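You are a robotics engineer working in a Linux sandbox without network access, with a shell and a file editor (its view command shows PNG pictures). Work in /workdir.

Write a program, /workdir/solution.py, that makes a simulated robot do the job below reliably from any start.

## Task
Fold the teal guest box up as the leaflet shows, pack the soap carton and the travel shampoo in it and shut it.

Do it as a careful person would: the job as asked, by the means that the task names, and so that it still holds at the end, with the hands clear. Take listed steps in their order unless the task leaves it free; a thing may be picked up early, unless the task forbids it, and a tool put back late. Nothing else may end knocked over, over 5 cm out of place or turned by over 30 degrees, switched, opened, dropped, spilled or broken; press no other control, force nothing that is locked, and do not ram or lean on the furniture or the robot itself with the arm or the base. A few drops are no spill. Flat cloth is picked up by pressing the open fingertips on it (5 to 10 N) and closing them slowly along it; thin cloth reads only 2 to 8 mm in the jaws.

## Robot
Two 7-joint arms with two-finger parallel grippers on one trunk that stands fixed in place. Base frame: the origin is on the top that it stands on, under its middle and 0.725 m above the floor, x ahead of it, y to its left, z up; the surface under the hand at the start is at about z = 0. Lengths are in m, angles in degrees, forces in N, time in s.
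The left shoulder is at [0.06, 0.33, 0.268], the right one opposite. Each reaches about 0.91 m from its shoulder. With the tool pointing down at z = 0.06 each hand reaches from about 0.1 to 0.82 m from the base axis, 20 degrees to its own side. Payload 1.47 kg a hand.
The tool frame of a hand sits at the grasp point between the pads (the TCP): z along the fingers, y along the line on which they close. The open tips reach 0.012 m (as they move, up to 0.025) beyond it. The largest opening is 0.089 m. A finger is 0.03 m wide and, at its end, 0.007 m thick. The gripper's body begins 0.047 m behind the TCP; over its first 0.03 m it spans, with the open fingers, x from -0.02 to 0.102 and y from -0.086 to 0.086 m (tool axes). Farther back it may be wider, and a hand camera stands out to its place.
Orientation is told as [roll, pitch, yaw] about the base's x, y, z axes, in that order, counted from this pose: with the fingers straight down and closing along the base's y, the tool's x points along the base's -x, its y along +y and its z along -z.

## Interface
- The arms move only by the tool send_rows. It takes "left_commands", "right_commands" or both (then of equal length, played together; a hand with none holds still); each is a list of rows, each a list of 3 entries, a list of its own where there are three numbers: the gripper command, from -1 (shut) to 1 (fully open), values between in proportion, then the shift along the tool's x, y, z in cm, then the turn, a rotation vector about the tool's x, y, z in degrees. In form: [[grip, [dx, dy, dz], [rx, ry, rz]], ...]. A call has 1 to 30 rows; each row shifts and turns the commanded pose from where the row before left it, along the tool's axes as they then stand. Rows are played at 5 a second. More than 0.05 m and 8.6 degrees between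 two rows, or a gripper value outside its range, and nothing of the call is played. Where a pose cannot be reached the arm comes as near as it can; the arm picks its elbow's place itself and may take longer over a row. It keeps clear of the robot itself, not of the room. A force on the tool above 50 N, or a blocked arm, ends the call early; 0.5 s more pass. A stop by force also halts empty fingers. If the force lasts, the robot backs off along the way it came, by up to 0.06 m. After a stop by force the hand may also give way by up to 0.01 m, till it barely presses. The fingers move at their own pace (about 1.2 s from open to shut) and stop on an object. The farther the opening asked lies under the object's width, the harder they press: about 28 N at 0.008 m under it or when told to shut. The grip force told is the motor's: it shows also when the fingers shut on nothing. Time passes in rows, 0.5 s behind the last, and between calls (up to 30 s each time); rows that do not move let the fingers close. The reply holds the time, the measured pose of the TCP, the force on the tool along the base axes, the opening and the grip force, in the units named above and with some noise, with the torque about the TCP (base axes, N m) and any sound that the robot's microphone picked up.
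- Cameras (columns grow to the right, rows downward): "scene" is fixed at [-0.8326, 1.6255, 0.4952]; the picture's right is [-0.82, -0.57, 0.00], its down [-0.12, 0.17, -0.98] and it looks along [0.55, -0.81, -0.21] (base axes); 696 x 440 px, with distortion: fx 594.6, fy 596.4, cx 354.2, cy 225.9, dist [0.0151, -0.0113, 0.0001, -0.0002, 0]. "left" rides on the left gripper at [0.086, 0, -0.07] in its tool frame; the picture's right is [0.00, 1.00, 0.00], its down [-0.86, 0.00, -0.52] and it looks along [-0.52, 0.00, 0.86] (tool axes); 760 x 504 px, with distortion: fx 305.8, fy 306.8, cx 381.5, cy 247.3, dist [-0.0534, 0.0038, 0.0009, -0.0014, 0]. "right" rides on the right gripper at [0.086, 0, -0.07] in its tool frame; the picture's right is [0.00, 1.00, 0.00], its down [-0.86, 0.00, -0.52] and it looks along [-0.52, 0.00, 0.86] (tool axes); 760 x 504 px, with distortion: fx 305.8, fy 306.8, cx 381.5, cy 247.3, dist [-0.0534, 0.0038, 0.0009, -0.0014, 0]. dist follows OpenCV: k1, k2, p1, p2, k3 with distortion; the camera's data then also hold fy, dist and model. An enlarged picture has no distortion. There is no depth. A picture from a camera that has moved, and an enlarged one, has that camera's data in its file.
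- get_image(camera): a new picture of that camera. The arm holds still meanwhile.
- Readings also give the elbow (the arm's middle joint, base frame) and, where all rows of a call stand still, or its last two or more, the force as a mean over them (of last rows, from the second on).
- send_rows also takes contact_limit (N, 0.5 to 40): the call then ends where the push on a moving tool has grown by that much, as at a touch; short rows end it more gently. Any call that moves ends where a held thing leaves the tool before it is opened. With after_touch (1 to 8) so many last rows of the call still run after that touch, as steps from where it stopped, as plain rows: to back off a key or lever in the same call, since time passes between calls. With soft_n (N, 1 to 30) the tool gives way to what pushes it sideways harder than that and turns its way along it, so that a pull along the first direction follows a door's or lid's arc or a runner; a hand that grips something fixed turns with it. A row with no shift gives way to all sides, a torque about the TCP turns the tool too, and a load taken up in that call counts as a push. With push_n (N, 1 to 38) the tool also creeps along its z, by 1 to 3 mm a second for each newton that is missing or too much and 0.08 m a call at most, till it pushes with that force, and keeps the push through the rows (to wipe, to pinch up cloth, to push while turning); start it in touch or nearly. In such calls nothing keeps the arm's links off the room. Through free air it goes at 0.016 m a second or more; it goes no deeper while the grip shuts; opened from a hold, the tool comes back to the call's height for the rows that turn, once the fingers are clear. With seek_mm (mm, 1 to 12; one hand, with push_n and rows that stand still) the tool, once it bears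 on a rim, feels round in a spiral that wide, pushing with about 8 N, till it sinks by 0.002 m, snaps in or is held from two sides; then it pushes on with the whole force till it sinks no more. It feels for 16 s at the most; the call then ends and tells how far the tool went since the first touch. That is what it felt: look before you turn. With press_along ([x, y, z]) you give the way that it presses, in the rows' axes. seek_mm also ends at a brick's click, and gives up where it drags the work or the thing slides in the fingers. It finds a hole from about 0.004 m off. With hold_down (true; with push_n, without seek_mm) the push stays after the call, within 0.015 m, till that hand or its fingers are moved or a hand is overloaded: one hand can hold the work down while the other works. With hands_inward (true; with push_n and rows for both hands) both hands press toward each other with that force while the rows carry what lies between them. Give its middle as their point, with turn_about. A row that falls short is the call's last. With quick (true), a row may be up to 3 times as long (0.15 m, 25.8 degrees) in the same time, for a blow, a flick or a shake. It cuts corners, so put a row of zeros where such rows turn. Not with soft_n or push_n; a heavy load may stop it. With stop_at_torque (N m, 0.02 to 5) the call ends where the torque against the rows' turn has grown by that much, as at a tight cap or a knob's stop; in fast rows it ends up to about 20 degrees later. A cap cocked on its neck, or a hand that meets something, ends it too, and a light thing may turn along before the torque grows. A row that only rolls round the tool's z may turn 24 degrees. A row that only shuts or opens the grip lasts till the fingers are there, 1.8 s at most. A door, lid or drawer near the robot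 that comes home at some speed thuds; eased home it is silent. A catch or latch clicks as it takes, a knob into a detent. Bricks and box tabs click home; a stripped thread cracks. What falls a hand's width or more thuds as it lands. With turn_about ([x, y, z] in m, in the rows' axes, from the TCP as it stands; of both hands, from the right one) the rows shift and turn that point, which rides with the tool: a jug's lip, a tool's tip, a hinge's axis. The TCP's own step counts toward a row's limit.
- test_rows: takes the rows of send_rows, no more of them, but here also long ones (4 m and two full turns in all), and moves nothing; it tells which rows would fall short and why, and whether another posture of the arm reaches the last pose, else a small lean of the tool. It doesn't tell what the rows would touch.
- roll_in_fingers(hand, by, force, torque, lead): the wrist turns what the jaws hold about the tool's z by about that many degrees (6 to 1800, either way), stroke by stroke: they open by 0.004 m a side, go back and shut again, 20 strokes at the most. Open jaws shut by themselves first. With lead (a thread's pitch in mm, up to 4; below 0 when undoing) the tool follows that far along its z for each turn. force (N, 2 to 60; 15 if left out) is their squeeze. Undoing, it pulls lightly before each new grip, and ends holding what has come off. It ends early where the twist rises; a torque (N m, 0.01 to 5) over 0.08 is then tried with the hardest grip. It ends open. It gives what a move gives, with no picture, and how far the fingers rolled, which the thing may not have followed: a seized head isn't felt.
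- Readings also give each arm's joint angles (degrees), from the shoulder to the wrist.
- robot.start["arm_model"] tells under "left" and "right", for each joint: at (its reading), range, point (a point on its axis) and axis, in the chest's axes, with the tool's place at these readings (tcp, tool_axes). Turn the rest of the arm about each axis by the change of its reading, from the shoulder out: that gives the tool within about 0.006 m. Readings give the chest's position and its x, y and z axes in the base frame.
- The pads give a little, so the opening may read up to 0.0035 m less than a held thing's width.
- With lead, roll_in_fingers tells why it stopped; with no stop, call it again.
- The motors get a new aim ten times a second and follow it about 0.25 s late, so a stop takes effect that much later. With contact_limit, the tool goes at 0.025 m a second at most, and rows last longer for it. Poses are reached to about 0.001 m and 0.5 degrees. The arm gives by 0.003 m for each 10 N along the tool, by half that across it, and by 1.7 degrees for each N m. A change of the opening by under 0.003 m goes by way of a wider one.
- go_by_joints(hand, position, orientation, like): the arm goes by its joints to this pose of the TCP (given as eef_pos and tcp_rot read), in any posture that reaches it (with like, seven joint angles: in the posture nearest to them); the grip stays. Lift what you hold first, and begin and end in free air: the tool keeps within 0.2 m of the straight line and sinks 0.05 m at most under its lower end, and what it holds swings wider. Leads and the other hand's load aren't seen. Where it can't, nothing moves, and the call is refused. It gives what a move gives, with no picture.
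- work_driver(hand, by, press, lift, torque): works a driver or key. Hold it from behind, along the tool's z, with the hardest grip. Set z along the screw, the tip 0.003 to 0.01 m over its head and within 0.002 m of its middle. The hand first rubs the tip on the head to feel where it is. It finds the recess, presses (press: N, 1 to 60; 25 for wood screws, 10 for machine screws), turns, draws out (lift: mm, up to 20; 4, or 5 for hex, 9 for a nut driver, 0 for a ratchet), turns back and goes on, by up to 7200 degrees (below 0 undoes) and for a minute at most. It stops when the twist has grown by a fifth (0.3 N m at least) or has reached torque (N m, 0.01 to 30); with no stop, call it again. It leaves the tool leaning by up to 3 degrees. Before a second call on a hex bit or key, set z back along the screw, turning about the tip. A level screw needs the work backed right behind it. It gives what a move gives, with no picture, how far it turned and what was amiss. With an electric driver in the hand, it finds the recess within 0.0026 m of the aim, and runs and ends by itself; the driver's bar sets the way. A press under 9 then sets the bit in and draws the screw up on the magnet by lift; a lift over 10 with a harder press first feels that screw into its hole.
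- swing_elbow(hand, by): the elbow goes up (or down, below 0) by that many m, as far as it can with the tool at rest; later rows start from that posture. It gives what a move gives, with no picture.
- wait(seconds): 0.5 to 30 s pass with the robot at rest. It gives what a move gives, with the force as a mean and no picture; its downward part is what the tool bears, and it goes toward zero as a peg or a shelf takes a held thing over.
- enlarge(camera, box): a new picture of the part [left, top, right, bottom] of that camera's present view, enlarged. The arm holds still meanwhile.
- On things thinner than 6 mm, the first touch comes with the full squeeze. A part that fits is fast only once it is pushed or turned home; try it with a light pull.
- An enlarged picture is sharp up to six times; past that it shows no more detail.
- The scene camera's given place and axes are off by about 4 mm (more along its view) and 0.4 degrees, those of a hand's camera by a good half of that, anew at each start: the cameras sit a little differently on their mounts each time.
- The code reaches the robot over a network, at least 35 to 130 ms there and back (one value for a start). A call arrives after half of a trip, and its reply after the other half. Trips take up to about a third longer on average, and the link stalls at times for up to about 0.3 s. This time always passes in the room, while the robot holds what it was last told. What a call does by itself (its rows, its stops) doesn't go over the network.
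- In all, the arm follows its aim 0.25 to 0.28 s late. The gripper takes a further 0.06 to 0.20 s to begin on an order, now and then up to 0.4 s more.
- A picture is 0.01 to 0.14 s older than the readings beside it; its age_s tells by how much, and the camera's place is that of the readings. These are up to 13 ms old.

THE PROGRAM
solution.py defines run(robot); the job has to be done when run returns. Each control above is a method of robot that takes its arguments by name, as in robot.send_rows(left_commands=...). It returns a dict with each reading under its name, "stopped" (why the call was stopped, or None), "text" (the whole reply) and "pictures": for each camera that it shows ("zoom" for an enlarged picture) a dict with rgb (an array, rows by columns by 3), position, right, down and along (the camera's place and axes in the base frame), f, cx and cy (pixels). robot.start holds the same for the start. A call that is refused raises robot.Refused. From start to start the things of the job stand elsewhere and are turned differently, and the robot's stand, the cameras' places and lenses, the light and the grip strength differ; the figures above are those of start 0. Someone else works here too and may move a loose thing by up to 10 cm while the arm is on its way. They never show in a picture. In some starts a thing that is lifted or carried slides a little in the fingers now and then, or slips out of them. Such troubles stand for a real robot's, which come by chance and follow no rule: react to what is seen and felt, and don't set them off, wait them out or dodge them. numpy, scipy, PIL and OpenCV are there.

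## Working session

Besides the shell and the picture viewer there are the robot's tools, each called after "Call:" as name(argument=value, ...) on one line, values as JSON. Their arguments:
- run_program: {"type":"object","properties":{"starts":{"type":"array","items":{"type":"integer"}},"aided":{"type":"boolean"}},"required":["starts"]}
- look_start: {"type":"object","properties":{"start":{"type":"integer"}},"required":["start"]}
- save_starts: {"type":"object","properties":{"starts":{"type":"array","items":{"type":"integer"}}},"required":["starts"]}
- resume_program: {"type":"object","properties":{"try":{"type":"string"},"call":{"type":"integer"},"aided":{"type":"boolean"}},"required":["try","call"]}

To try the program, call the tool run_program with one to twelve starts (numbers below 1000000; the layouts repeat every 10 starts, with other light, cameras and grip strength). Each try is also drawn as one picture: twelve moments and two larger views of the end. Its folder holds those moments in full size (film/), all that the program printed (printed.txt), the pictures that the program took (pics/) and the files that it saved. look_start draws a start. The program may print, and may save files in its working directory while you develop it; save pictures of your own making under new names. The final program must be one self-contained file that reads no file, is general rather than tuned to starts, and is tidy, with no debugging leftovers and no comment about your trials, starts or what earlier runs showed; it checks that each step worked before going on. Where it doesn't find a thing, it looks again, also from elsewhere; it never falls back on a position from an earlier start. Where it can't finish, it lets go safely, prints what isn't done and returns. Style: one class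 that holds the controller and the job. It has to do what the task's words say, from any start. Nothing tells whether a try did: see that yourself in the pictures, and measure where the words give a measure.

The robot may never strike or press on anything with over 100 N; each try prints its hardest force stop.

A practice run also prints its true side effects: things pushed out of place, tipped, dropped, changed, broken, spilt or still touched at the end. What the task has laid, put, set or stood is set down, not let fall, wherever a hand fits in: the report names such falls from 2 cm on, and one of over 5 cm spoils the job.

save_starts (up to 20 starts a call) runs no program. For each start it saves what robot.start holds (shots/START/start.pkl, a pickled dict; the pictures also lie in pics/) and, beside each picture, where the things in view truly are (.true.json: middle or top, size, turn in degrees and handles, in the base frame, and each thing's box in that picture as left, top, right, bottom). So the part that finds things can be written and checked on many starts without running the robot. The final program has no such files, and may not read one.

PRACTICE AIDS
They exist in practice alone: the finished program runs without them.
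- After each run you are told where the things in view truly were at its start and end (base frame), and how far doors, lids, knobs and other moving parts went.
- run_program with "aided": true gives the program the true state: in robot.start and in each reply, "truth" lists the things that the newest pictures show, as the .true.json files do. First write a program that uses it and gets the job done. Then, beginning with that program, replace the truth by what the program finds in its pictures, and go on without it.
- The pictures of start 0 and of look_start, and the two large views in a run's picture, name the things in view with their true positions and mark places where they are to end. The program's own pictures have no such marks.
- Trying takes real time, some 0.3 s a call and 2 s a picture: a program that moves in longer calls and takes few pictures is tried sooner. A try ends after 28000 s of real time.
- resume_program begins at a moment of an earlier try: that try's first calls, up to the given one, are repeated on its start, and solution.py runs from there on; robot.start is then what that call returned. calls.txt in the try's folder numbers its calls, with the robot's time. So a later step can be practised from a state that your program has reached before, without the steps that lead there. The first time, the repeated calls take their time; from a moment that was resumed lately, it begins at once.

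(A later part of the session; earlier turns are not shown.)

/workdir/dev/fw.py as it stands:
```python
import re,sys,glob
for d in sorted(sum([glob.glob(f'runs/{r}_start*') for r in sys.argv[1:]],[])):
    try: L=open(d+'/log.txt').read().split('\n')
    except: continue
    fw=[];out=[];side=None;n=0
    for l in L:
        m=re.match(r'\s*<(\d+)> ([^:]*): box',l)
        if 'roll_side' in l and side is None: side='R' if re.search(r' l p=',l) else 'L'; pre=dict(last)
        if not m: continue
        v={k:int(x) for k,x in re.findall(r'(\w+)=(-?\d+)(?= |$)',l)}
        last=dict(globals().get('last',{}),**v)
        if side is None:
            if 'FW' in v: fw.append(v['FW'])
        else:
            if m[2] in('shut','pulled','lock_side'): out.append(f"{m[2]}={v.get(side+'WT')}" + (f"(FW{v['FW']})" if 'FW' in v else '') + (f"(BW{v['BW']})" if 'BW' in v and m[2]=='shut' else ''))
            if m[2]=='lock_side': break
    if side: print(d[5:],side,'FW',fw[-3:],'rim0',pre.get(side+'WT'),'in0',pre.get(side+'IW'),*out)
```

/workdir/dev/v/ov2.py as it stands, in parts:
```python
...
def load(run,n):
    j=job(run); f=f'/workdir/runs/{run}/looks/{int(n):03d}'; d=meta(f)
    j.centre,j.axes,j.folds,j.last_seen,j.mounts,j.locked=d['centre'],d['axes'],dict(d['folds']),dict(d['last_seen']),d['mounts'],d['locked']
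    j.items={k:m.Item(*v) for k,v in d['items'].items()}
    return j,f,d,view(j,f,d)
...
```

```bash
cd /workdir; cp -r dev/src dev/src_048; ls runs/048_start500; grep -H "MISHAP" runs/048_*/log.txt | sed 's/runs\///; s/\/log.txt//'; cat dev/sheet.py; for r in runs/048_*; do echo -n "$r: "; grep "(.*) survey\|release" $r/log.txt | tail -1 | cut -c1-150; done
```

```text
calls.txt
film
film.png
log.txt
looks
pics
printed.txt
solution.py
048_start500:   <347> MISHAP the shampoo has slipped from the fingers
048_start500:   <414> MISHAP the box does not look as it should
048_start503:   <25> MISHAP the right arm did not get where it was sent
048_start503:   <325> MISHAP the box does not look as it should
048_start504:   <23> MISHAP a finger came down on the shampoo
048_start505:   <357> MISHAP the fingers did not take the shampoo squarely
048_start506:   <297> MISHAP the left arm did not get where it was sent
048_start506:   <345> MISHAP the shampoo has slipped from the fingers
048_start507:   <391> MISHAP the box does not look as it should
048_start508:   <351> MISHAP the shampoo is not where it was
048_start508:   <376> MISHAP the shampoo is not to be seen where it was
048_start514:   <29> MISHAP the right arm did not get where it was sent
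"""sheet.py RUN out.png n1 n2 ... : hand-camera looks side by side"""
import sys,cv2,numpy as np,pickle
run=sys.argv[1]; ims=[]
for n in sys.argv[3:]:
    r,n=(n.split(':') if ':' in n else (run,n))
    im=cv2.imread(f'/workdir/runs/{r}/looks/{int(n):03d}.png'); d=pickle.load(open(f'/workdir/runs/{r}/looks/{int(n):03d}.pkl','rb'))
    cv2.putText(im,f"{r[4:]} {n} {d['tag']} {d['hand']}",(5,20),0,0.6,(0,0,255),2); ims.append(im)
c=2 if len(ims)<=4 else 3
while len(ims)%c: ims.append(0*ims[0])
s=np.vstack([np.hstack(ims[i:i+c]) for i in range(0,len(ims),c)])
if s.shape[1]>1600: s=cv2.resize(s,None,fx=1600/s.shape[1],fy=1600/s.shape[1],interpolation=cv2.INTER_AREA)
cv2.imwrite(sys.argv[2],s)
runs/048_start500:    (427) survey err -1.0 -0.3 0.3  soap:[ 2 -6] shampoo:[ 0 -2] 
runs/048_start501:    <318> release: box=[0.288, 0.025, 0.001] yaw=94.0 tilt=0 BW=88 FW=85 LBE=90 LFE=90 LIW=91 LOW=90 LWT=88 L=-41 RIW=91 ROW=90 RWT=88
runs/048_start502:    <332> release: box=[0.293, 0.023, 0.001] yaw=88.0 tilt=0 BW=88 FW=86 LIW=91 LOW=90 LWT=89 L=-41 RBE=90 RFE=90 RIW=91 ROW=90 RWT=89
runs/048_start503:    <466> release: box=[0.29, -0.024, 0.001] yaw=90.0 tilt=0 BW=88 FW=84 LIW=92 LOW=90 LWT=87 L=-42 RBE=90 RFE=90 RIW=92 ROW=90 RWT=87
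runs/048_start504:    <382> release: box=[0.292, 0.029, 0.001] yaw=88.0 tilt=0 BW=88 FW=86 LBE=90 LFE=90 LIW=92 LOW=90 LWT=89 L=-42 RIW=90 RWT=90
runs/048_start505:    <393> release: box=[0.293, -0.025, 0.001] yaw=91.0 tilt=0 BW=88 FW=85 LIW=91 LWT=89 L=-41 RBE=90 RFE=90 RIW=92 ROW=90 RWT=89
runs/048_start506:    <395> release: box=[0.294, -0.024, 0.001] yaw=92.0 tilt=0 BW=89 FW=84 LBE=90 LFE=90 LIW=92 LOW=90 LWT=88 L=-41 RIW=92 ROW=90 RWT=88
runs/048_start507:    (406) survey err 0.8 -0.3 0.6  soap:[-1  2] shampoo:[ 2 -1] 
runs/048_start508:    <429> release: box=[0.287, -0.029, 0.001] yaw=84.0 tilt=0 BW=89 FW=86 LBE=90 LFE=90 LIW=91 LOW=90 LWT=88 L=-38 RIW=90 ROW=90 RWT=90
runs/048_start509:    <336> release: box=[0.279, 0.021, 0.001] yaw=101.0 tilt=0 BW=88 FW=86 LBE=90 LFE=90 LIW=92 LOW=90 LWT=89 L=-38 RIW=91 ROW=90 RWT=89
runs/048_start511:    <312> release: box=[0.289, 0.025, 0.001] yaw=94.0 tilt=0 BW=88 FW=85 LBE=90 LFE=90 LIW=91 LOW=90 LWT=90 L=-39 RIW=92 ROW=90 RWT=88
runs/048_start514:    <376> release: box=[0.295, 0.022, 0.001] yaw=91.0 tilt=0 BW=88 FW=86 LBE=90 LFE=90 LIW=92 LOW=90 LWT=89 L=-39 RIW=90 ROW=90 RWT=89
```

View /workdir/runs/048_start500/film.png

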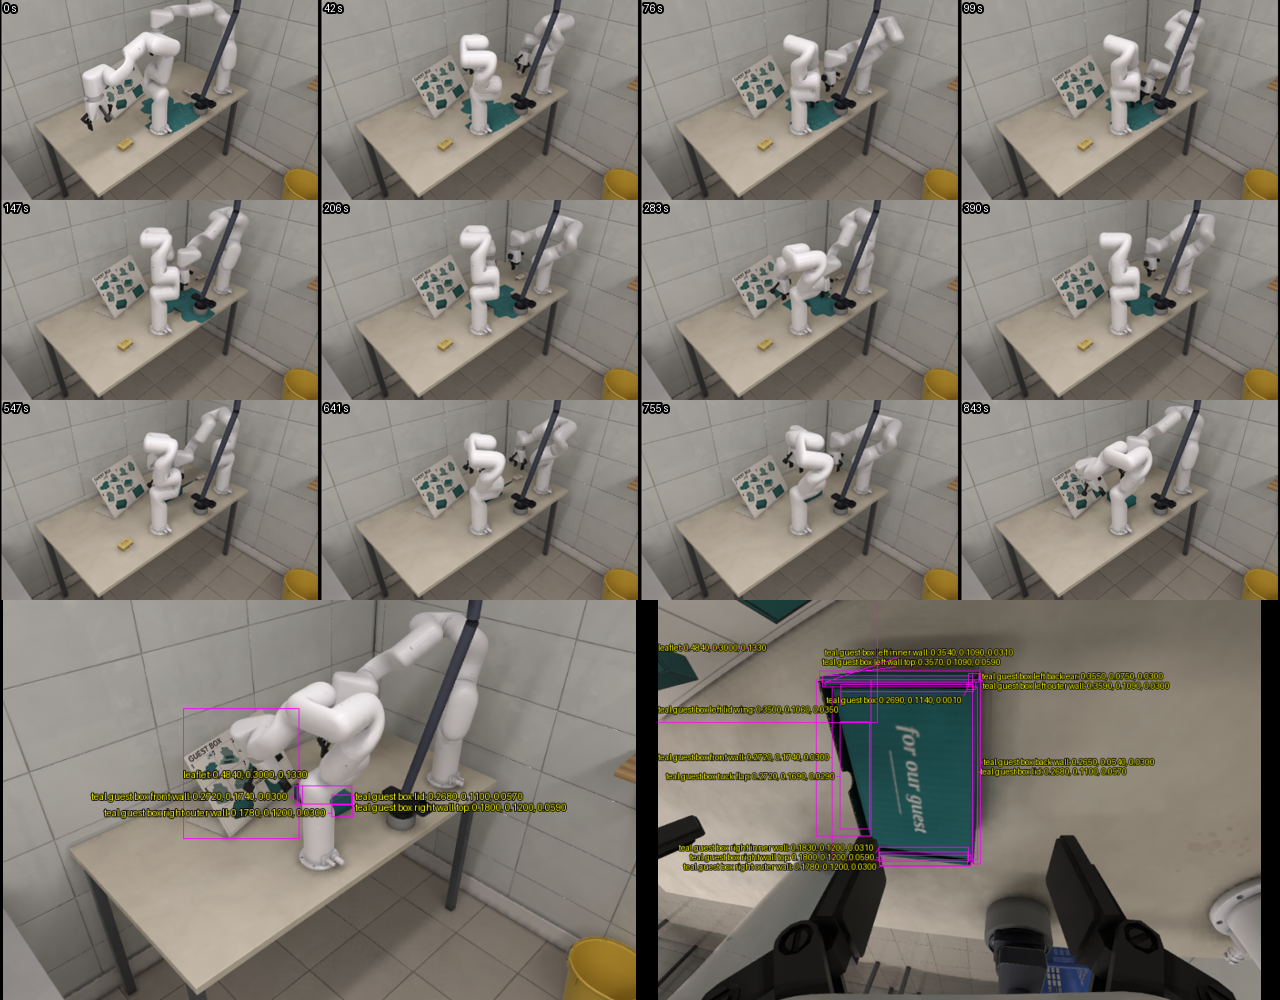

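```bash
cd /workdir; cat > dev/v/inb.py <<'EOF'
import sys,glob,pickle,numpy as np
for r in sorted(glob.glob(f'/workdir/runs/{sys.argv[1]}_start*')):
    last={}
    for f in sorted(glob.glob(r+'/looks/*.pkl')):
        d=pickle.load(open(f,'rb')); T={t['name']:t for t in d['truth'] or []}
        b=T.get('teal guest box') or d['known'].get('teal guest box')
        for n in ('soap carton','travel shampoo'):
            if n in T and b:
                a=np.radians(b['yaw']); e=1000*(np.array(T[n]['centre'])-b['centre'])
                last[n]=f"{f[-7:-4]} u={e[0]*np.cos(a)+e[1]*np.sin(a):.0f} v={-e[0]*np.sin(a)+e[1]*np.cos(a):.0f} z={e[2]:.0f} yaw={(T[n]['yaw']-b['yaw']+180)%360-180:.0f} tilt={T[n].get('tilt')}"
    print(r[-3:],last)
EOF
python3 dev/v/inb.py 048; python3 dev/fw.py 048 2>&1 | tail -14
```

```text
500 {'soap carton': '473 u=33 v=-1 z=13 yaw=89 tilt=0', 'travel shampoo': '473 u=-35 v=1 z=12 yaw=-90 tilt=0'}
501 {'soap carton': '381 u=35 v=0 z=13 yaw=90 tilt=0', 'travel shampoo': '381 u=-33 v=1 z=12 yaw=-90 tilt=0'}
502 {'soap carton': '390 u=-34 v=2 z=13 yaw=89 tilt=0', 'travel shampoo': '390 u=34 v=3 z=12 yaw=-91 tilt=0'}
503 {'soap carton': '526 u=-32 v=1 z=13 yaw=-89 tilt=0', 'travel shampoo': '519 u=34 v=2 z=12 yaw=-89 tilt=0'}
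504 {'soap carton': '447 u=34 v=2 z=13 yaw=-89 tilt=0', 'travel shampoo': '447 u=-34 v=1 z=12 yaw=-90 tilt=0'}
505 {'soap carton': '454 u=-34 v=1 z=13 yaw=-90 tilt=0', 'travel shampoo': '454 u=32 v=1 z=12 yaw=-90 tilt=0'}
506 {'soap carton': '447 u=33 v=-0 z=13 yaw=91 tilt=0', 'travel shampoo': '454 u=-34 v=-1 z=12 yaw=-89 tilt=0'}
507 {'soap carton': '452 u=-32 v=2 z=13 yaw=-89 tilt=0', 'travel shampoo': '452 u=35 v=4 z=12 yaw=90 tilt=0'}
508 {'soap carton': '493 u=33 v=2 z=13 yaw=-91 tilt=0', 'travel shampoo': '493 u=-34 v=0 z=12 yaw=-90 tilt=0'}
509 {'soap carton': '405 u=33 v=-1 z=13 yaw=-91 tilt=0', 'travel shampoo': '405 u=-35 v=-1 z=12 yaw=-91 tilt=0'}
511 {'soap carton': '371 u=34 v=0 z=13 yaw=90 tilt=0', 'travel shampoo': '371 u=-34 v=1 z=12 yaw=-90 tilt=0'}
514 {'soap carton': '438 u=35 v=1 z=13 yaw=91 tilt=0', 'travel shampoo': '431 u=-34 v=1 z=12 yaw=-90 tilt=0'}
048_start500 R FW [84, 84, 84] rim0 49 in0 13
048_start501 R FW [85, 84, 84] rim0 46 in0 16
048_start502 R FW [85, 85, 85] rim0 48 in0 15
048_start503 L FW [81, 81, 81] rim0 47 in0 16
048_start504 R FW [87, 87, 87] rim0 48 in0 16
048_start505 L FW [84, 84, 84] rim0 48 in0 15
048_start506 L FW [84, 83, 83] rim0 49 in0 14
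048_start507 R FW [85, 84, 84] rim0 48 in0 21
048_start508 L FW [85, 85, 85] rim0 48 in0 15
048_start509 R FW [84, 84, 84] rim0 48 in0 14
048_start511 R FW [83, 83, 83] rim0 47 in0 15
048_start514 R FW [85, 85, 85] rim0 50 in0 13
```

```bash
cd /workdir; cat dev/lg.sh; W=190 dev/lg.sh 048_start500 338 350; echo; W=190 dev/lg.sh 048_start500 408 415; echo; W=190 dev/lg.sh 048_start507 386 392; echo;  W=190 dev/lg.sh 048_start503 320 326
```

```text
#!/bin/bash
# lg.sh RUN FROM TO [grep -v pattern]; env J=1 keeps joints, P=1 keeps p
L=/workdir/runs/$1/log.txt
awk -v a=$2 -v b=$3 '{s=$0; if(s ~ /^ *[\[<][0-9]/){sub(/^ *[\[<]/,"",s); n=s+0} if(n>=a&&n<=b)print}' $L | if [ -z "$P" ]; then sed 's/p=\[[^]]*\] //'; else sed 's/ b=\[[^]]*\]//'; fi | if [ -z "$J" ]; then sed 's/ j=\[[^]]*\]//'; else cat; fi | sed 's/<once//; s/<repeat//; s/<set_up_walls//; s/^\[\([0-9]*\) [0-9]*s\]/\1/; s/  */ /g; s/, /,/g; s/\[ /[/g; s/ \]/]/g' | grep -v "${4:-ZZZ}" | cut -c1-${W:-170}
338 travel<pick<pack_one r b=[-371.1 -5.7 90.7] e=[-0.1 -0.1 -0.3]/0 F=[0.8,-0.7,0.0] w=67.8 
 <339> check_item<pick: box=[0.292,0.025,0.001] yaw=89.0 tilt=0 BW=88 FW=85 LIW=92 LOW=90 LWT=89 L=-41 RBE=90 RFE=90 RIW=90 ROW=90 RWT=89
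 <item shampoo [0.29 -0.347 90.053] 0.042 merit 1802 area 1814
 <item shampoo [0.292 -0.345 92.282] 0.022 merit 1301 area 1419
 <item shampoo [0.29 -0.347 90.206] 0.042 merit 1802 area 1815
340 pick<pack_one r b=[-371.3 -6. 56.5] e=[-0.1 0.1 0.5]/0 F=[0.3,0.5,0.2] w=67.8 
341 pick<pack_one r b=[-371.4 -5.7 10.7] e=[-0.4 -0. -0.3]/0 F=[0.1,0.7,-0.1] w=67.8 
342 set_gap<pick<pack_one r b=[-371.1 -5.3 10.6] e=[-0.8 0.3 -0.4]/0 F=[-0.1,0.2,-0.5] w=41.9 
343 pick<pack_one r b=[-370.8 -6.2 60.8] e=[0.1 0.6 -0.2]/0 F=[0.2,-0.4,-2.0] w=41.9 
344 travel<park<make_room l b=[225.9 8.9 120.3] e=[-0.1 0.3 0.3]/0 F=[0.0,0.1,-0.5] w=57.5 
345 rise<travel<bring_over r b=[-371.7 -5.6 90.8] e=[-0.6 -0.3 0.9]/0 F=[-0.7,0.2,-1.3] w=41.9 
 <route right [0.016,0.035,0.02,0.03,0.007,0.002]
346 by_joints<travel<bring_over r b=[-228.9 -53.7 101.1] e=[-0.7 -47.6 1.2]/9 F=[1.0,-0.1,0.1] w=32.1 ght hand): the held thing left the tool heard: thud
347 by_joints<travel<bring_over r b=[-34.2 1.1 90.] e=[0.4 -0.2 0.1]/0 F=[0.7,-0.4,-0.8] w=32.1 
 <347> MISHAP the shampoo has slipped from the fingers
348 rise<hands_off l b=[225.7 9.7 214.9] e=[-0.9 -0.1 -1.3]/0 F=[0.0,0.5,-0.6] w=57.5 
349 rise<hands_off r b=[-34.8 1.5 215.3] e=[-0.4 -0.7 -1.]/0 F=[-0.5,-0.1,-0.3] w=32.1 CROWD0=0.023 
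350 travel<survey r b=[-34.6 1.1 216.4] e=[-0. -0.4 0.2]/0 F=[1.1,0.2,-0.2] w=88.8 CROWD0=0.020 
 <route right [0.015,0.013,0.007,0.007,0.003]

408 sweep_wing<crease_once<crease_wing l b=[52.7 30.3 129.4] e=[0.8 -0.1 -0.8]/0 F=[2.6,0.2,-1.4] w=0.0 
409 sweep_wing<crease_once<crease_wing l b=[142.6 16.4 127.4] e=[1.1 0.1 -0.3]/0 F=[0.4,0.5,0.0] w=0.0 
410 rise<sweep_wing<crease_once l b=[141.6 16.8 180.] e=[0.7 -0.9 0.]/0 F=[1.1,0.1,-0.1] w=0.0 
 <411> sweep_wing: box=[0.29,0.025,0.001] yaw=88.0 tilt=0 LBE=90 LIW=91 LLWg=91 LWT=88 L=14 RBE=90 RFE=90 RIW=90 RLWg=91 ROW=90 RWT=89
 (411) ok 70/82(77) err -0.3 -0.4 0.3 
412 crease_lid_flaps<prepare_lid r b=[-56.6 71.4 201.3] e=[-0.3 -0.1 0.4]/0 F=[0.4,-1.3,3.1] w=1.9 CROWD0=0.012 
413 travel<pinch<crease_lid_flaps l b=[57.9 -62.4 105.2] e=[0.3 -0.1 -0.1]/0 F=[0.8,-0.6,-0.6] w=30.1 
 <414> check_box<pinch: box=[0.29,0.026,0.001] yaw=88.0 tilt=0 BW=88 FW=85 LLWg=91 LWT=88 RBE=90 RFE=90 RIW=90 RLWg=91 ROW=90 RWT=89
 (414) REJ 20/33(33) err -0.8 0.7 0.2 
 <414> MISHAP the box does not look as it should
415 set_gap<hands_off r b=[-56.2 71. 201.3] e=[0.1 0.1 -0.1]/0 F=[-0.6,-0.2,0.5] w=35.0 CROWD0=0.011 

386 rise<sweep_wing<crease_once l b=[142.5 16.1 179.2] e=[1.2 -0. -0.8]/0 F=[0.6,-0.5,0.1] w=0.0 O=[0 0 4] 
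 <387> sweep_wing: box=[0.291,0.0,0.001] yaw=90.0 tilt=0 LBE=90 LIW=92 LLWg=91 LWT=88 L=12 RBE=90 RFE=90 RIW=91 RLWg=90 ROW=90 RWT=88
 (387) ok 66/80(75) err 0.8 0.0 -0.3 
388 crease_lid_flaps<prepare_lid r b=[-55.2 70.5 202.4] e=[0.4 -0.1 1.5]/0 F=[-0.3,0.4,4.7] w=1.7 
389 travel<pinch<crease_lid_flaps l b=[143.8 13.5 179.6] e=[0.4 0.4 -0.4]/0 F=[0.0,-1.0,-0.2] w=29.9 O=[0 2 4] 
 <route left [0.001]
390 by_joints<travel<pinch l b=[57.9 -62.5 104.8] e=[-0. -0.1 -0.4]/0 F=[-0.8,-0.8,-0.6] w=29.9 O=[-1 1 5] 
 <391> check_box<pinch: box=[0.291,0.0,0.001] yaw=89.0 tilt=0 BW=89 FW=84 LLWg=91 LWT=88 L=-2 RBE=90 RFE=90 RIW=91 RLWg=90 ROW=90 RWT=88
 (391) REJ 0/0(33) err 0.8 0.0 0.7 
 <391> MISHAP the box does not look as it should
392 set_gap<hands_off r b=[-55.7 70.7 200.3] e=[-0.3 -0.5 -2.2]/1 F=[-0.6,0.4,-0.1] w=35.2 

320 by_joints<true_up<rise r b=[-208.2 -0.2 29.8] e=[0.2 0.6 -0.2]/0 F=[0.0,0.4,-0.3] w=0.0 
321 fold_flap<crease_once<step r b=[-231.3 0.5 6.6] e=[-0.5 0.1 0.6]/0 F=[-0.1,0.1,0.3] w=0.0 
322 fold_flap<crease_once<step r b=[-165.2 0.3 37.7] e=[-0.3 -0.1 0.1]/0 F=[0.2,0.2,-0.3] w=0.0 
323 fold_flap<crease_once<step r b=[-169. 0.4 38.7] e=[-0.4 0.5 1.]/0 F=[0.0,-0.5,-0.7] w=0.0 
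324 fold_flap<crease_once<step r b=[-230.9 -0.5 75.8] e=[0.5 0.5 -0.2]/0 F=[0.4,-0.8,0.0] w=0.0 
 <325> fold_flap: box=[0.289,-0.009,0.001] yaw=91.0 tilt=0 FW=82 LBE=85 LFE=85 RBE=84 RFE=86 RIW=21 ROW=24 RWT=48
 (325) REJ 41/111(93) err -25.5 -15.1 -6.2 i-+31 
 <325> MISHAP the box does not look as it should
326 rise<hands_off l b=[50.6 -0.7 120.1] e=[0.2 -0.2 0.9]/0 F=[1.0,-0.4,0.1] w=0.0 
```

```bash
cd /workdir; cat dev/src/20_card.py dev/src/40_flat.py
```

```text
    # ------------------------------------------------------------------ the box's shape

    def at(self, u, v, z=0.0):
        return self.centre + self.axes @ np.array([u, v, z]) / 1000

    def set_frame(self, centre, yaw):
        self.centre, self.axes = np.array([centre[0], centre[1], 0.0]), turn(Z, yaw)

    def placements(self, folds):
        """For each panel, the turn and the shift that take it from the flat blank to its folded place."""
        placed = {None: (np.eye(3), np.zeros(3))}
        for name, panel in BLANK.items():
            frame, origin = placed[panel.parent]
            step = turn(np.cross(panel.out, Z), folds[name])
            placed[name] = frame @ step, origin + frame @ (panel.crease - step @ panel.crease)
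        return placed

    def corners(self):
        """All corners of all panels, in metres from the box's middle along its own axes."""
        placed = self.placements(self.folds)
        return np.vstack([panel.outline @ placed[name][0].T + placed[name][1] for name, panel in BLANK.items()]) / 1000

    def swung(self, pose, name, degrees):
        """A pose carried along by a panel as it folds on by `degrees`."""
        frame, origin = self.placements(self.folds)[BLANK[name].parent]
        pivot = self.at(*(frame @ BLANK[name].crease + origin))
        step = turn(self.axes @ frame @ np.cross(BLANK[name].out, Z), degrees)
        return Pose(pivot + step @ (pose.tip - pivot), step @ pose.axes, pose.gap)

    def on_panel(self, name, point, axes=np.eye(3), folds=None):
        """A pose given on the flat blank, where its panel takes it; `folds` overrides some angles."""
        frame, origin = self.placements({**self.folds, **(folds or {})})[name]
        return Pose(self.at(*(frame @ point + origin)), self.axes @ frame @ axes, 0.0)

    def lies_flat(self, name):
        return name is None or (self.folds[name] < 5 and self.lies_flat(BLANK[name].parent))

    def on_flat_card(self, points):
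        """Whether each point lies well inside the big panels that are flat on the table."""
        u, v, _ = (1000 * (points - self.centre) @ self.axes).T
        nearest = -90 if self.lies_flat("front") else -35
        inside = (abs(u) < 65) & (v > nearest) & (v < 255)
        for side in (1, -1):
            if self.lies_flat(("inner", side)):
                inside |= (side * u > 0) & (side * u < 185) & (abs(v) < 35)
        return inside

    def flat_spots(self):
        spots = np.array([self.at(u, v, CARD) for u in range(-180, 181, 20) for v in range(-85, 251, 15)])
        return spots[self.on_flat_card(spots)]

    # ------------------------------------------------------------------ creasing the flat blank

    def drag(self, shift):
        """One stroke with open fingertips pressed on the blank, which follows them only part of the way."""
        spots, plans = self.flat_spots(), []
        for share in (1.0, 0.7, 0.4):
            stroke = share * unit(shift) * min(np.linalg.norm(shift) / DRAG_FOLLOWS, 0.17)
            for hand in HANDS:
                axes = tool(SIDE[hand] * Y + X)
                stays_on = np.all([self.on_flat_card(spots + slip * stroke + across * axes[:, 1])
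                                   for slip in (0, 1 - DRAG_FOLLOWS) for across in (-0.04, 0.04)], axis=0)
                ease = np.minimum(self.ease(hand, spots), self.ease(hand, spots + stroke))
                off_middle = np.linalg.norm(spots - self.at(0, 50), axis=1)
                merit = np.minimum(ease, 0.01) + 0.02 * share - 0.03 * off_middle + stays_on
                plans.append((merit.max(), hand, Pose(spots[merit.argmax()] + Z * 0.01, axes, OPEN), stroke))
        _, hand, start, stroke = max(plans, key=lambda plan: plan[0])
        self.make_room(hand, start.tip, start.tip + stroke)
        self.travel(hand, lifted(start, 0.09), 0.08, then=[start, start._replace(tip=start.tip + stroke)])
        self.check_box(hand)
        self.move(hand, start)
        self.touch_down(hand)
        self.move(hand, self.shifted(hand, -Z * 0.005), self.shifted(hand, stroke - Z * 0.005), speed=0.025)
        self.centre = self.centre + DRAG_FOLLOWS * stroke
        self.rise(hand, 0.1)
        self.confirm(hand)

    def levering_hand(self, name):
        """The hand towards which a flap points; if it points straight ahead, the one that has more room."""
        return "left" if (self.axes @ BLANK[name].out)[1] > -0.07 * self.roomy_side else "right"

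    def crease(self, name):
        """A point under the crease of a flap that lies on the table, the way out, and the flap's length."""
        panel = BLANK[name]
        out = self.axes @ panel.out
        beside_notch = -20 * SIDE[self.levering_hand(name)] * (name == "front")
        return (self.at(panel.crease[0] + beside_notch, panel.crease[1]), out,
                np.max((panel.outline - panel.crease) @ panel.out) / 1000)

    def levering_spots(self, name):
        """The hand that levers a flap up, where it starts, and the spots in line where the other may hold."""
        crease, out, length = self.crease(name)
        behind = [0.205] if kind(name) == "inner" else [0.15, 0.11, 0.07]
        return self.levering_hand(name), crease + out * (length + FINGER / 2 + 0.006), crease - np.outer(behind, out)

    def first_handle(self):
        """The flap that is easiest to raise as a handle, and the shift of the blank that this needs, if any."""
        steps = np.arange(-0.4, 0.401, 0.01)
        shifts = np.array([(x, y, 0.0) for x in steps for y in steps])
        lengths, plans = np.linalg.norm(shifts, axis=1), []
        front = self.centre[0] + (self.corners() @ self.axes.T)[:, 0].max()
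        for name in ("front", ("back ear", 1), ("back ear", -1)):
            if name == "front" and abs(wrap(heading(self.axes[:, 0]) - 90)) > 75:
                continue
            hand, start, held = self.levering_spots(name)
            ease = np.minimum.reduce([self.ease(hand, start + shifts), self.ease(hand, self.crease(name)[0] + shifts),
                                      self.ease(OTHER[hand], held[-1] + shifts),
                                      max(FRONT_LIMIT, front) - front - shifts[:, 0] + 0.01])
            merit = np.minimum(ease, 0.02) - 0.06 * lengths + 0.02 * (name == "front")
            near_enough = ease[lengths.argmin()] > min(ease[merit.argmax()] - 0.015, -0.003)
            plans.append((merit.max(), name, None if near_enough else shifts[merit.argmax()]))
        return max(plans, key=lambda plan: plan[0])[1:]

    def holding_spot(self, name):
        hand, _, held = self.levering_spots(name)
        held = held[self.on_flat_card(held)]
        return held[np.minimum(self.ease(OTHER[hand], held), 0.0).argmax()]

    def pin_for(self, name):
        holder, spot = OTHER[self.levering_hand(name)], self.holding_spot(name)
        if self.holder != holder or np.linalg.norm(self.aim[holder].tip - spot) > 0.01:
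            self.hold_down(holder, spot, tool(X if kind(name) == "inner" else SIDE[holder] * Y))

    def pusher_poses(self, name, places):
        """The pushing hand with its fingertips' inner edge at each (reach from the crease, height)."""
        crease, out, _ = self.crease(name)
        hand, start, _ = self.levering_spots(name)
        along = np.cross(Z, out)
        away = along * np.sign(np.dot(along, start - self.shoulder(hand)))
        upright = turn(np.cross(Z, away), np.clip(-400 * self.ease(hand, start), 0, 12)) @ tool(out)
        holder, poses = np.dot(crease - self.holding_spot(name), out), []
        for reach, height in places:
            most = 28 if reach >= 0 else min(28, max(0, heading([-reach, height]) - 4))
            axes = turn(along, np.clip((0.13 - holder - reach - FINGER / 2) / 0.0017, 0, most)) @ upright
            poses.append(Pose(crease + out * reach + Z * height + axes[:, 0] * FINGER / 2, axes, 0.0))
        return poses

    def pushing_path(self, name, angle):
        """Where the pusher starts, and its way under a lifted flap and over with it to `angle`."""
        length = self.crease(name)[2]
        radius, half = length - 0.02, CARD / 2000
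        angles = np.linspace(90, angle, 2 + int((angle - 90) / 10))
        poses = self.pusher_poses(name, [(length + 0.006, 0.006), (length * cosd(35), 0.012),
                                         (length * cosd(62), length * sind(62) - 0.009)]
                                  + [(radius * cosd(a) + half * sind(a), radius * sind(a) + half * (1 - cosd(a)))
                                     for a in angles])
        if name == "front":
            aside = SIDE[self.levering_hand(name)] * 0.098 * self.axes[:, 0]
            poses[4:] = [pose._replace(tip=pose.tip + aside) for pose in poses[4:]]
        return poses[0], poses[1:]

    def lever(self, hand, name):
        """Presses the fingertips against a flat flap's cut edge and swings it up by friction."""
        _, out, length = self.crease(name)
        self.touch_down(hand, floor=-0.002)
        if self.press_against(hand, -out, 0.022):
            radius = length - PRELOAD
            arc = self.pusher_poses(name, [(radius * cosd(a), radius * sind(a)) for a in np.r_[0:20:1.5, 20:65:3]])
            offset = self.aim[hand].tip - arc[0].tip
            self.play({hand: [pose._replace(tip=pose.tip + offset) for pose in arc[1:]]})
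            self.move(hand, *self.pusher_poses(name, [(length * 0.8, length), (length + 0.01, length * 0.7)]), speed=0.1)
        self.rise(hand, 0.03)

    def fold_flap(self, name, angle):
        """Shut fingers lift a flap off the table, get under it and push it over; the other hand holds the blank."""
        hand, start, _ = self.levering_spots(name)
        length = self.crease(name)[2]
        outside, over = self.pushing_path(name, angle)
        self.make_room(hand, start)
        self.travel(hand, lifted(outside, 0.07), 0.07, then=[outside, *over])
        self.check_box(hand)
        if self.levering_hand(name) != hand:
            raise Failed("the box is not where it was")
        outside, over = self.pushing_path(name, angle)
        self.pin_for(name)
        self.move(hand, outside)
        if self.folds[name] < 12:
            self.lever(hand, name)
            self.move(hand, outside, speed=0.1)
        if not self.move(hand, *over, over[-1], over[-1], speed=0.05):
            self.peek('pushed', OTHER[hand])  #dbg
            self.move(hand, *over[-2:1:-1], speed=0.08)
        self.move(hand, *self.pusher_poses(name, [(length * 0.8, length * 0.8)]), lifted(outside, 0.07), speed=0.12)
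        self.true_up(hand)
        self.folds[name] = springs_back_to(name, angle)
        if name == "front":
            self.folds.update({("front ear", side): -30.0 for side in (1, -1)})
        self.confirm(hand)

    def stays_up(self, name):
        return self.folds[name] >= CREASES[kind(name)].least

    def crease_once(self, name, fold):
        """Creases a flap with `fold(name, angle)`; if it then rests a little too low, the next try goes farther."""
        fold(name, self.crease_angles[name])
        lacking = CREASES[kind(name)].least - self.folds[name]
        if 0 < lacking < 20:
            self.crease_angles[name] = min(self.crease_angles[name] + (lacking + 4) / SPRING, 179)

    def crease_till_it_stays(self, name, fold, x):
        """Creases a flap, with the blank's middle at `x`, till it rests high enough."""
        def step():
            if self.stands_at(x):
                self.crease_once(name, fold)
            else:
                self.carry("front", x)

        self.repeat(step, lambda: self.stays_up(name), f"the {kind(name)} flap does not stay up", tries=9)

    def pinch(self, hand, pose, then=(), gap=0.05):
        """Comes down along the fingers over a standing flap and shuts on it."""
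        above = Pose(pose.tip - pose.axes[:, 2] * 0.06, pose.axes, gap)
        self.travel(hand, above, max(0.08, above.tip[2]), then=[pose, *then])
        self.check_box(hand)
        self.move(hand, pose._replace(gap=gap), speed=0.1)
        self.grip_card(hand)

    def grip_card(self, hand):
        self.set_gap(hand, 0.0)
        if self.width(hand) < 0.0008:
            raise Failed("the fingers missed the card")
        if self.force(hand)[2] > 3:
            self.move(hand, self.shifted(hand, min(self.force(hand)[2] * 0.0003, 0.005) * Z))

    def let_go(self, hand, gap=0.035, flap=None):
        """Opens and draws back. An upright `flap` is first led back towards its resting angle."""
        if flap:
            self.move(hand, self.swung(self.aim[hand], flap, self.resting_lean(flap)), spin=25)
        self.set_gap(hand, gap)
        self.move(hand, self.shifted(hand, -self.aim[hand].axes[:, 2] * 0.06), speed=0.12)

    def resting_lean(self, name):
        return np.clip(self.folds[name] - 90, -25, 0)

    def carried_poses(self, grasp, centre, yaw):
        """The hand's poses that slide the blank to a new place, keeping it behind the table's front."""
        corners, swing = self.corners(), wrap(yaw - heading(self.axes[:, 0]))
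        tip, axes = self.axes.T @ (grasp.tip - self.centre), self.axes.T @ grasp.axes
        options = []
        for by in (swing, swing - 360 * np.sign(swing)):
            end = centre + turn(Z, yaw) @ tip
            poses = []
            for share in np.linspace(0, 1, 3 + int(abs(by) / 10))[1:]:
                frame = turn(Z, yaw - by * (1 - share))
                middle = (1 - share) * self.at(0, 70) + share * (centre + turn(Z, yaw) @ Y * 0.07)
                place = middle + frame @ (tip - Y * 0.07)
                place[0] -= max(0.0, place[0] + ((corners - tip) @ frame.T)[:, 0].max() - FRONT_LIMIT) * (share < 1)
                poses.append(Pose(place + Z * 0.001, frame @ axes, 0.0))
            options.append(poses[:-1] + [poses[-1]._replace(tip=end + Z * 0.001)])
        return options

    def handle_grasps(self, name):
        if name == "front":
            places, along = [self.at(u, -HALF_V, 29) for u in (-55, 0, 55)], self.axes[:, 0]
        else:
            places, along = [self.at(name[1] * 88.5, 85, 25)], self.axes[:, 1]
        return [(hand, Pose(place, tool(camera), 0.0)) for hand in HANDS for place in places for camera in (along, -along)]

    def carry(self, name, x):
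        """Takes a raised flap in the fingers and slides the blank by it to `x`, the lid towards the robot."""
        centre, plans = np.array([x, self.work_y, 0.0]), []
        for hand in HANDS:
            self.rise(hand, 0.08)
        for hand, grasp in self.handle_grasps(name):
            for poses in self.carried_poses(grasp, centre, 90):
                poses = [self.swung(grasp, name, self.resting_lean(name)), grasp] + poses
                merit = self.ease(hand, [pose.tip for pose in poses]).min()
                if merit > -0.05 and len(poses) < 26:
                    merit = min(merit, -self.best_posture(hand, poses)[0])
                else:
                    merit -= 1
                plans.append((min(merit, 0.01) - 0.0003 * len(poses), hand, poses))
        merit, hand, poses = max(plans, key=lambda plan: plan[0])
        self.log('   <carry', hand, merit, len(poses))  #dbg
        self.make_room(hand, *[pose.tip for pose in poses])
        self.pinch(hand, poses[0], poses[1:], gap=0.06)
        raised = self.aim[hand].tip[2] - poses[0].tip[2]
        self.move(hand, *[lifted(pose, raised) for pose in poses[1:]], lifted(poses[-1], raised - 0.001), speed=0.08, spin=25)
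        self.set_frame(centre, 90)
        self.let_go(hand, 0.05, name if name == "front" else None)
        self.confirm(hand)

    def stands_at(self, x, within=0.012):
        return (np.linalg.norm(self.centre[:2] - [x, self.work_y]) < within
                and abs(wrap(heading(self.axes[:, 0]) - 90)) < 300 * within)

    def raise_a_handle(self):
        """One step towards a creased front wall: drag the blank, raise a flap, or turn the blank by one."""
        for ear in (("back ear", 1), ("back ear", -1)):
            if self.folds[ear] > 40 and self.folds["front"] < 12 and not self.stands_at(FLAT_WORK, 0.025):
                return self.carry(ear, FLAT_WORK)
        name, shift = self.first_handle()
        if shift is not None and not self.stands_at(FLAT_WORK, 0.025):
            return self.drag(shift)
        if name == "front" or self.stands_at(FLAT_WORK, 0.025):
            return self.crease_once("front", self.fold_flap)
        self.fold_flap(name, 108)

    def crease_front_wall(self):
        self.repeat(self.raise_a_handle, lambda: self.stays_up("front"), "the front wall could not be raised", tries=16)

    def bring_to(self, x, within=0.012):
        self.repeat(lambda: self.carry("front", x), lambda: self.stands_at(x, within), "the box could not be slid into place")

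    def front_grasp(self, side):
        return Pose(self.at(side * 60, -HALF_V, 29), tool(side * self.axes[:, 0]), 0.0)

    def sweep_front_ear(self, name, angle):
        """One hand holds the front wall upright while the other creases its ear right round against it."""
        side, poses = name[1], []
        hand, holder = HANDS[side < 0], HANDS[side > 0]
        upright, lean = self.front_grasp(-side), self.resting_lean("front")
        self.make_room(holder, upright.tip)
        self.pinch(holder, self.swung(upright, "front", lean), [upright])
        self.move(holder, self.swung(self.aim[holder], "front", -lean), spin=25)
        for reached in np.linspace(min(self.folds[name], 70) - 15, angle, 16):
            along, normal = np.array([cosd(reached), sind(reached)]), np.array([sind(reached), -cosd(reached)])
            u, v = np.array([88.5, -HALF_V]) + 27 * along + stand_off(normal) * normal
            poses.append(Pose(self.at(side * u, v, 20), tool(side * self.axes[:, 0]), 0.0))
        back = [pose for pose in poses[-2::-1] if np.dot(pose.tip - self.at(side * 112, 0), side * self.axes[:, 0]) < 0]
        back.append(Pose(self.at(side * 128, -38, 20), poses[0].axes, 0.0))
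        self.travel(hand, poses[0], 0.08, then=poses + back)
        self.move(hand, *poses[1:], speed=0.06)
        self.peek('swept', hand)  #dbg
        self.move(hand, *back, speed=0.06)
        self.rise(hand, 0.08)
        self.folds[name] = springs_back_to(name, angle)
        if self.folds["front ear", -side] > 60:
            self.move(holder, self.shifted(holder, X * (BOX_WORK - self.centre[0])), speed=0.06)
            self.centre = np.r_[BOX_WORK, self.centre[1:]]
        self.let_go(holder, 0.04, "front")
        self.confirm(holder)

    def crease_front_ears(self):
        for side in (1, -1):
            self.crease_till_it_stays(("front ear", side), self.sweep_front_ear, FRONT_WORK)

    def inner_grasp(self, side, reach, outer, height, tilt=0.0, gap=0.0):
        """A pose along a standing inner wall, `height` above the point `reach` up the outer wall at the angle `outer`."""
        axes = turn(self.axes[:, 1], -side * tilt) @ tool(-self.axes[:, 1])
        foot = self.at(side * (HALF_U + reach * cosd(outer)), 0, CARD / 2 + reach * sind(outer))
        return Pose(foot - axes[:, 2] * height / 1000, axes, gap)

    def crease_rim(self, side):
        """Raises a side flap, clamps its inner wall and the narrow rim together, and bends them down at the rim."""
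        hand, top, loose = HANDS[side < 0], 89, 0.008
        start = self.folds["outer", side] * (self.folds["outer", side] > 8)
        taking = [(63, start, 14, 0, OPEN), (63, start, 14, 0, 0.04), (63, start, 14)]
        raising = [(62.7, outer, np.interp(outer, [5, 60], [14, 10.5])) for outer in np.linspace(start + 5, top, 12)]
        clamping = [(62.7, top, 10.5, 0, loose)] * 2 + [(WALL, top, -4, 0, loose)] * 2 + [(WALL, top, -4)] * 4
        bending = [(WALL, top + (5 - top) * share, 5.5 * share - 4, 15 * share) for share in np.linspace(0, 1, 13)]
        leaving = [(WALL, 14, 1.5, 7), (WALL, 24, 1.5)] + [(WALL, 24, 1.5, 0, 0.05)] * 2 + [(WALL, 24, 80, 0, 0.05)]
        taking, raising, clamping, bending, leaving = ([self.inner_grasp(side, *station) for station in stations]
                                                       for stations in (taking, raising, clamping, bending, leaving))
        taking[0] = taking[0]._replace(tip=taking[0].tip + side * self.axes[:, 0] * 0.012 * cosd(self.side_angle(side)))
        if self.locked:
            self.press_rim(self.locked[0])
        else:
            self.pin_for(("inner", side))
        self.travel(hand, taking[0], taking[0].tip[2] + 0.075, then=raising + bending)
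        self.move(hand, *taking[1:], speed=0.05)
        self.grip_card(hand)
        self.move(hand, *raising, speed=0.04)
        self.peek('raised', hand)  #dbg
        if self.move(hand, *clamping, speed=0.03) or self.width(hand) > 0.005:
            self.set_gap(hand, 0.04)
            raise Failed("the fingers caught on the rim")
        self.peek('clamped', hand)  #dbg
        self.move(hand, *bending[1:], bending[-1], speed=0.03, spin=20)
        self.peek('bent', hand)  #dbg
        self.move(hand, *leaving, speed=0.06)
        self.folds.update({("outer", side): 25.0, ("rim", side): 48.0, ("inner", side): 17.0})
        self.confirm(hand)

    def side_angle(self, side):
        """The inner wall's angle to the table."""
        return sum(self.folds[part, side] for part in ("outer", "rim", "inner"))

    def crease_rim_till_it_stays(self, side):
        self.repeat(lambda: self.crease_rim(side), lambda: self.folds["outer", side] > 15 and self.side_angle(side) > 74,
                    "a side wall's rim could not be creased")

    def crease_side_flaps(self):
        for side in (1, -1):
            for flap in ("back ear", "inner"):
                self.crease_till_it_stays((flap, side), self.fold_flap, BOX_WORK)
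            self.crease_rim_till_it_stays(side)
```

```bash
cd /workdir; J=1 W=230 dev/lg.sh 048_start503 217 230; echo; J=1 W=230 dev/lg.sh 048_start503 304 319; echo; J=1 W=230 dev/lg.sh 048_start504 76 88; echo; J=1 W=230 dev/lg.sh 048_start507 126 134
```

```text
217 hold_down<pin_for<fold_flap r b=[-51.2 0.1 8.2] e=[-0.1 0.2 0.2]/0 F=[-1.1,-0.3,-1.1] w=0.0 j=[22 1 26 154 -2 24 49] 
218 touch_down<hold_down<pin_for r b=[-51. -0.4 1.7] e=[0.3 0.4 4.7]/0 F=[-0.3,0.5,0.7] w=0.0 j=[22 3 26 154 -3 23 50] row 4 (right hand): touch
219 press_on<hold_down<pin_for r b=[-51. -0.5 1.5] e=[0.4 0.4 3.2]/0 F=[-2.6,-2.6,9.3] w=0.0 j=[22 3 25 154 -3 23 50] 
220 press_on<hold_down<pin_for r b=[-50.9 -0.6 1.3] e=[0.5 0.5 3.]/0 F=[-4.7,-5.7,19.3] w=0.0 j=[22 3 25 154 -4 23 50] 
221 fold_flap<crease_once<step l b=[230.9 0.6 6.3] e=[-0.6 -0.5 0.3]/0 F=[-0.4,0.2,0.0] w=0.2 O=[-5 -5 18] j=[-8 -18 45 170 31 26 99] 
222 touch_down<lever<fold_flap l b=[230.7 -0.7 -0.2] e=[0.7 -0.6 1.8]/0 F=[1.1,-0.6,-0.2] w=0.2 j=[-9 -16 46 171 30 23 100] row 3 (left hand): the force on the tool passed its limit at 50 N 
223 press_against<lever<fold_flap l b=[227.7 -0.5 -0.4] e=[0.5 -1.1 -0.2]/0 F=[0.2,0.0,0.1] w=0.2 j=[-9 -15 46 170 30 23 100] 
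224 press_against<lever<fold_flap l b=[226.1 -0.4 -0.5] e=[0.4 -0.3 -0.3]/0 F=[0.3,1.0,0.2] w=0.2 j=[-9 -15 46 170 30 23 101] 
225 press_against<lever<fold_flap l b=[223.5 -1. -0.1] e=[1. -0.9 0.1]/0 F=[0.8,0.8,-0.8] w=0.2 j=[-9 -15 47 170 29 23 101] 
226 press_against<lever<fold_flap l b=[221.4 -0.5 -0.2] e=[0.5 -0.9 -0.]/0 F=[0.2,0.2,-0.1] w=0.2 j=[-9 -15 47 170 29 23 102] 
227 press_against<lever<fold_flap l b=[219.3 -1.1 -0.3] e=[1.1 -0.7 -0.1]/0 F=[-0.4,-0.2,-0.4] w=0.2 j=[-9 -14 48 170 29 23 102] 
228 press_against<lever<fold_flap l b=[216.6 -0.7 -0.1] e=[0.7 -0.9 0.1]/0 F=[-0.4,0.4,0.4] w=0.2 j=[-9 -14 48 169 28 23 103] 
229 press_against<lever<fold_flap l b=[215.3 -0.7 -0.2] e=[0.7 0.1 -0.]/0 F=[-0.3,0.3,0.3] w=0.2 j=[-9 -14 48 169 28 23 103] 
230 press_against<lever<fold_flap l b=[212.5 -0.4 -0.1] e=[0.4 -0.3 0.1]/0 F=[-0.1,0.0,0.1] w=0.2 j=[-9 -14 49 169 28 23 104] 

304 touch_down<hold_down<pin_for l b=[50.9 -0.2 1.8] e=[0.2 -0.5 4.8]/0 F=[0.1,-0.4,0.0] w=0.0 j=[20 9 31 147 -11 25 61] row 4 (left hand): touch
305 press_on<hold_down<pin_for l b=[51.1 -0.3 1.6] e=[0.3 -0.3 3.4]/0 F=[-1.9,3.0,8.9] w=0.0 j=[20 9 31 147 -11 25 61] 
306 press_on<hold_down<pin_for l b=[50.9 -0.4 1.4] e=[0.4 -0.5 3.2]/0 F=[-3.3,5.1,17.1] w=0.0 j=[20 9 31 147 -11 25 61] 
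307 fold_flap<crease_once<step r b=[-230.6 0.5 6.4] e=[-0.5 0.8 0.4]/0 F=[-0.6,0.9,-0.7] w=0.0 O=[-3 5 17] j=[-3 -19 27 174 21 24 93] 
308 touch_down<lever<fold_flap r b=[-230.5 0.9 0.] e=[-0.9 0.9 2.]/0 F=[0.3,-0.6,2.1] w=0.0 j=[-3 -16 27 174 21 22 93] row 3 (right hand): the force on the tool passed its limit at 50 N 
309 press_against<lever<fold_flap r b=[-227.6 0.8 -0.2] e=[-0.9 1.3 -0.2]/0 F=[0.0,0.0,-0.2] w=0.0 j=[-3 -16 28 174 21 22 94] 
310 press_against<lever<fold_flap r b=[-225. 1. -0.3] e=[-1. 1.5 -0.3]/0 F=[0.2,-0.5,0.3] w=0.0 j=[-3 -16 28 174 21 22 94] 
311 press_against<lever<fold_flap r b=[-222.1 0.7 0.] e=[-0.7 2.1 -0.]/0 F=[-0.7,-0.1,0.7] w=0.0 j=[-2 -16 28 174 21 22 95] 
312 press_against<lever<fold_flap r b=[-220.6 0.8 0.] e=[-0.8 1.1 -0.]/0 F=[0.6,-0.8,0.0] w=0.0 j=[-2 -16 29 174 21 22 95] 
313 press_against<lever<fold_flap r b=[-217.9 0.9 0.] e=[-0.9 1.8 -0.]/0 F=[-0.6,-0.1,-0.4] w=0.0 j=[-2 -16 29 173 21 22 96] 
314 press_against<lever<fold_flap r b=[-215.7 0.7 -0.1] e=[-0.7 1.6 -0.1]/0 F=[0.0,-1.1,0.1] w=0.0 j=[-2 -16 29 173 21 22 96] 
315 press_against<lever<fold_flap r b=[-213.2 0.9 0.] e=[-0.9 2.1 -0.]/0 F=[0.1,-0.9,0.5] w=0.0 j=[-2 -15 30 173 21 22 97] 
316 press_against<lever<fold_flap r b=[-211.6 0.8 -0.3] e=[-0.8 1.6 -0.3]/0 F=[0.5,-1.0,-0.2] w=0.0 j=[-2 -15 30 173 21 22 97] 
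317 press_against<lever<fold_flap r b=[-210.4 0.9 -0.2] e=[-0.9 0.8 -0.2]/0 F=[-0.2,-0.3,0.5] w=0.0 j=[-2 -15 30 173 21 22 97] 
318 press_against<lever<fold_flap r b=[-207.5 0.8 -0.1] e=[-0.8 1.3 -0.1]/0 F=[0.1,-0.9,1.1] w=0.0 j=[-1 -15 30 173 21 22 98] 
319 rise<lever<fold_flap r b=[-207.3 0.5 29.8] e=[-0.5 1.5 -0.2]/0 F=[0.3,0.9,-0.5] w=0.0 j=[0 -25 28 172 22 32 97] 

76 press_against<lever<fold_flap r b=[20.6 -132.8 -0.2] e=[0.6 0.3 -0.3]/0 F=[0.1,0.4,-0.1] w=0.0 O=[0 6 21] j=[-32 -30 94 156 56 37 76] 
77 press_against<lever<fold_flap r b=[20.3 -131.7 0.] e=[0.9 -1.1 -0.1]/0 F=[0.6,-2.7,0.4] w=0.0 O=[-1 6 16] j=[-32 -30 94 156 56 37 76] 
78 press_against<lever<fold_flap r b=[20.3 -131.6 0.] e=[1.4 -2.3 -0.1]/1 F=[3.2,-3.6,0.1] w=0.0 O=[1 5 17] j=[-32 -30 94 156 56 37 76] 
79 press_against<lever<fold_flap r b=[20.2 -131.6 0.1] e=[1.6 -2.9 0.]/1 F=[4.3,-7.0,1.3] w=0.0 O=[0 5 17] j=[-31 -30 94 156 56 37 77] 
80 lever<fold_flap<crease_once r b=[19.8 -100.6 50.] e=[0.7 -1.7 0.8]/1 F=[-0.4,-6.4,6.1] w=0.0 O=[0 6 17] j=[-17 -37 79 152 50 49 84] 
81 lever<fold_flap<crease_once r b=[20.3 -142.2 40.1] e=[0.6 -0.4 -0.5]/0 F=[0.7,0.2,0.4] w=0.0 O=[-1 6 20] j=[-19 -34 76 156 50 45 78] 
82 fold_flap<crease_once<raise_a_handle r b=[20.6 -138.4 5.8] e=[0.9 -0.4 -0.2]/0 F=[0.0,0.2,0.2] w=0.0 O=[0 4 15] j=[-30 -29 90 156 54 37 76] 
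83 fold_flap<crease_once<raise_a_handle r b=[-77.4 -37.9 19.] e=[1.3 -1.3 10.9]/1 F=[-0.4,-2.3,9.1] w=0.0 O=[1 -1 4] j=[5 -39 82 159 62 47 95] row 29 (right hand): the force on the tool passed its limit at 52 N 
84 fold_flap<crease_once<raise_a_handle r b=[19.2 -139.1 73.8] e=[-0.1 -1.8 -2.2]/0 F=[-0.3,0.2,0.4] w=0.0 j=[-13 -39 67 155 46 53 80] 
85 by_joints<true_up<fold_flap r b=[20.2 -137.2 75.8] e=[-0. 0.4 -0.2]/0 F=[0.3,0.0,0.1] w=0.0 j=[-12 -38 66 155 45 53 80] 
 <86> fold_flap: box=[0.179,0.033,0.001] yaw=27.0 tilt=0 FW=80 LFE=-6 RFE=-6
 (86) ok 74/80(85) err -1.1 -0.2 -0.7 FR-38 fe--9 fe+-9 
 <route right [0.001]
87 by_joints<travel<fold_flap r b=[19.7 -137.9 75.9] e=[-0.1 -0.4 -0.1]/0 F=[-0.3,-0.5,0.1] w=0.0 j=[-14 -41 68 154 48 55 79] 
 <88> check_box<fold_flap: box=[0.179,0.033,0.001] yaw=27.0 tilt=0 FW=80 LFE=-6 RFE=-6
 (88) ok 75/83(84) err -1.1 0.2 -0.7 FR-38 fe--9 fe+-9 

126 press_on<hold_down<pin_for r b=[-51.2 -0.6 1.7] e=[0.6 0.2 3.1]/0 F=[-1.3,-3.2,8.8] w=0.3 j=[25 6 25 151 -6 24 55] 
127 press_on<hold_down<pin_for r b=[-51.1 -0.7 1.5] e=[0.7 0.3 2.9]/0 F=[-5.5,-6.0,17.9] w=0.3 j=[25 6 24 151 -6 24 55] 
128 fold_flap<crease_once<step l b=[230. 1. 6.3] e=[-1. -1.4 0.3]/0 F=[-0.3,0.0,-0.1] w=0.0 O=[-5 -4 17] j=[3 -17 25 172 19 25 101] 
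129 touch_down<lever<fold_flap l b=[230.8 0. -0.2] e=[-0. -0.6 1.8]/0 F=[0.2,0.7,0.2] w=0.0 j=[3 -14 26 172 18 23 101] row 3 (left hand): the force on the tool passed its limit at 50 N 
130 press_against<lever<fold_flap l b=[228.4 -0.8 -0.1] e=[0.8 -0.8 0.1]/0 F=[0.0,0.0,0.2] w=0.0 j=[3 -14 26 172 18 23 102] 
131 press_against<lever<fold_flap l b=[226.3 -0.2 0.] e=[0.2 -0.5 0.2]/0 F=[-0.6,-0.8,0.3] w=0.0 j=[3 -14 26 172 18 23 102] 
132 press_against<lever<fold_flap l b=[223.6 -0.4 0.] e=[0.4 -0.6 0.2]/0 F=[-0.4,0.9,-0.5] w=0.0 j=[3 -14 27 172 18 23 103] 
133 press_against<lever<fold_flap l b=[221.7 0.3 0.1] e=[-0.3 -0.6 0.3]/0 F=[0.1,0.9,0.0] w=0.0 j=[3 -14 27 172 18 23 103] 
134 press_against<lever<fold_flap l b=[219.6 0.4 -0.1] e=[-0.4 -0.7 0.1]/0 F=[-0.3,0.6,0.8] w=0.0 j=[3 -14 27 172 18 23 103] 
```

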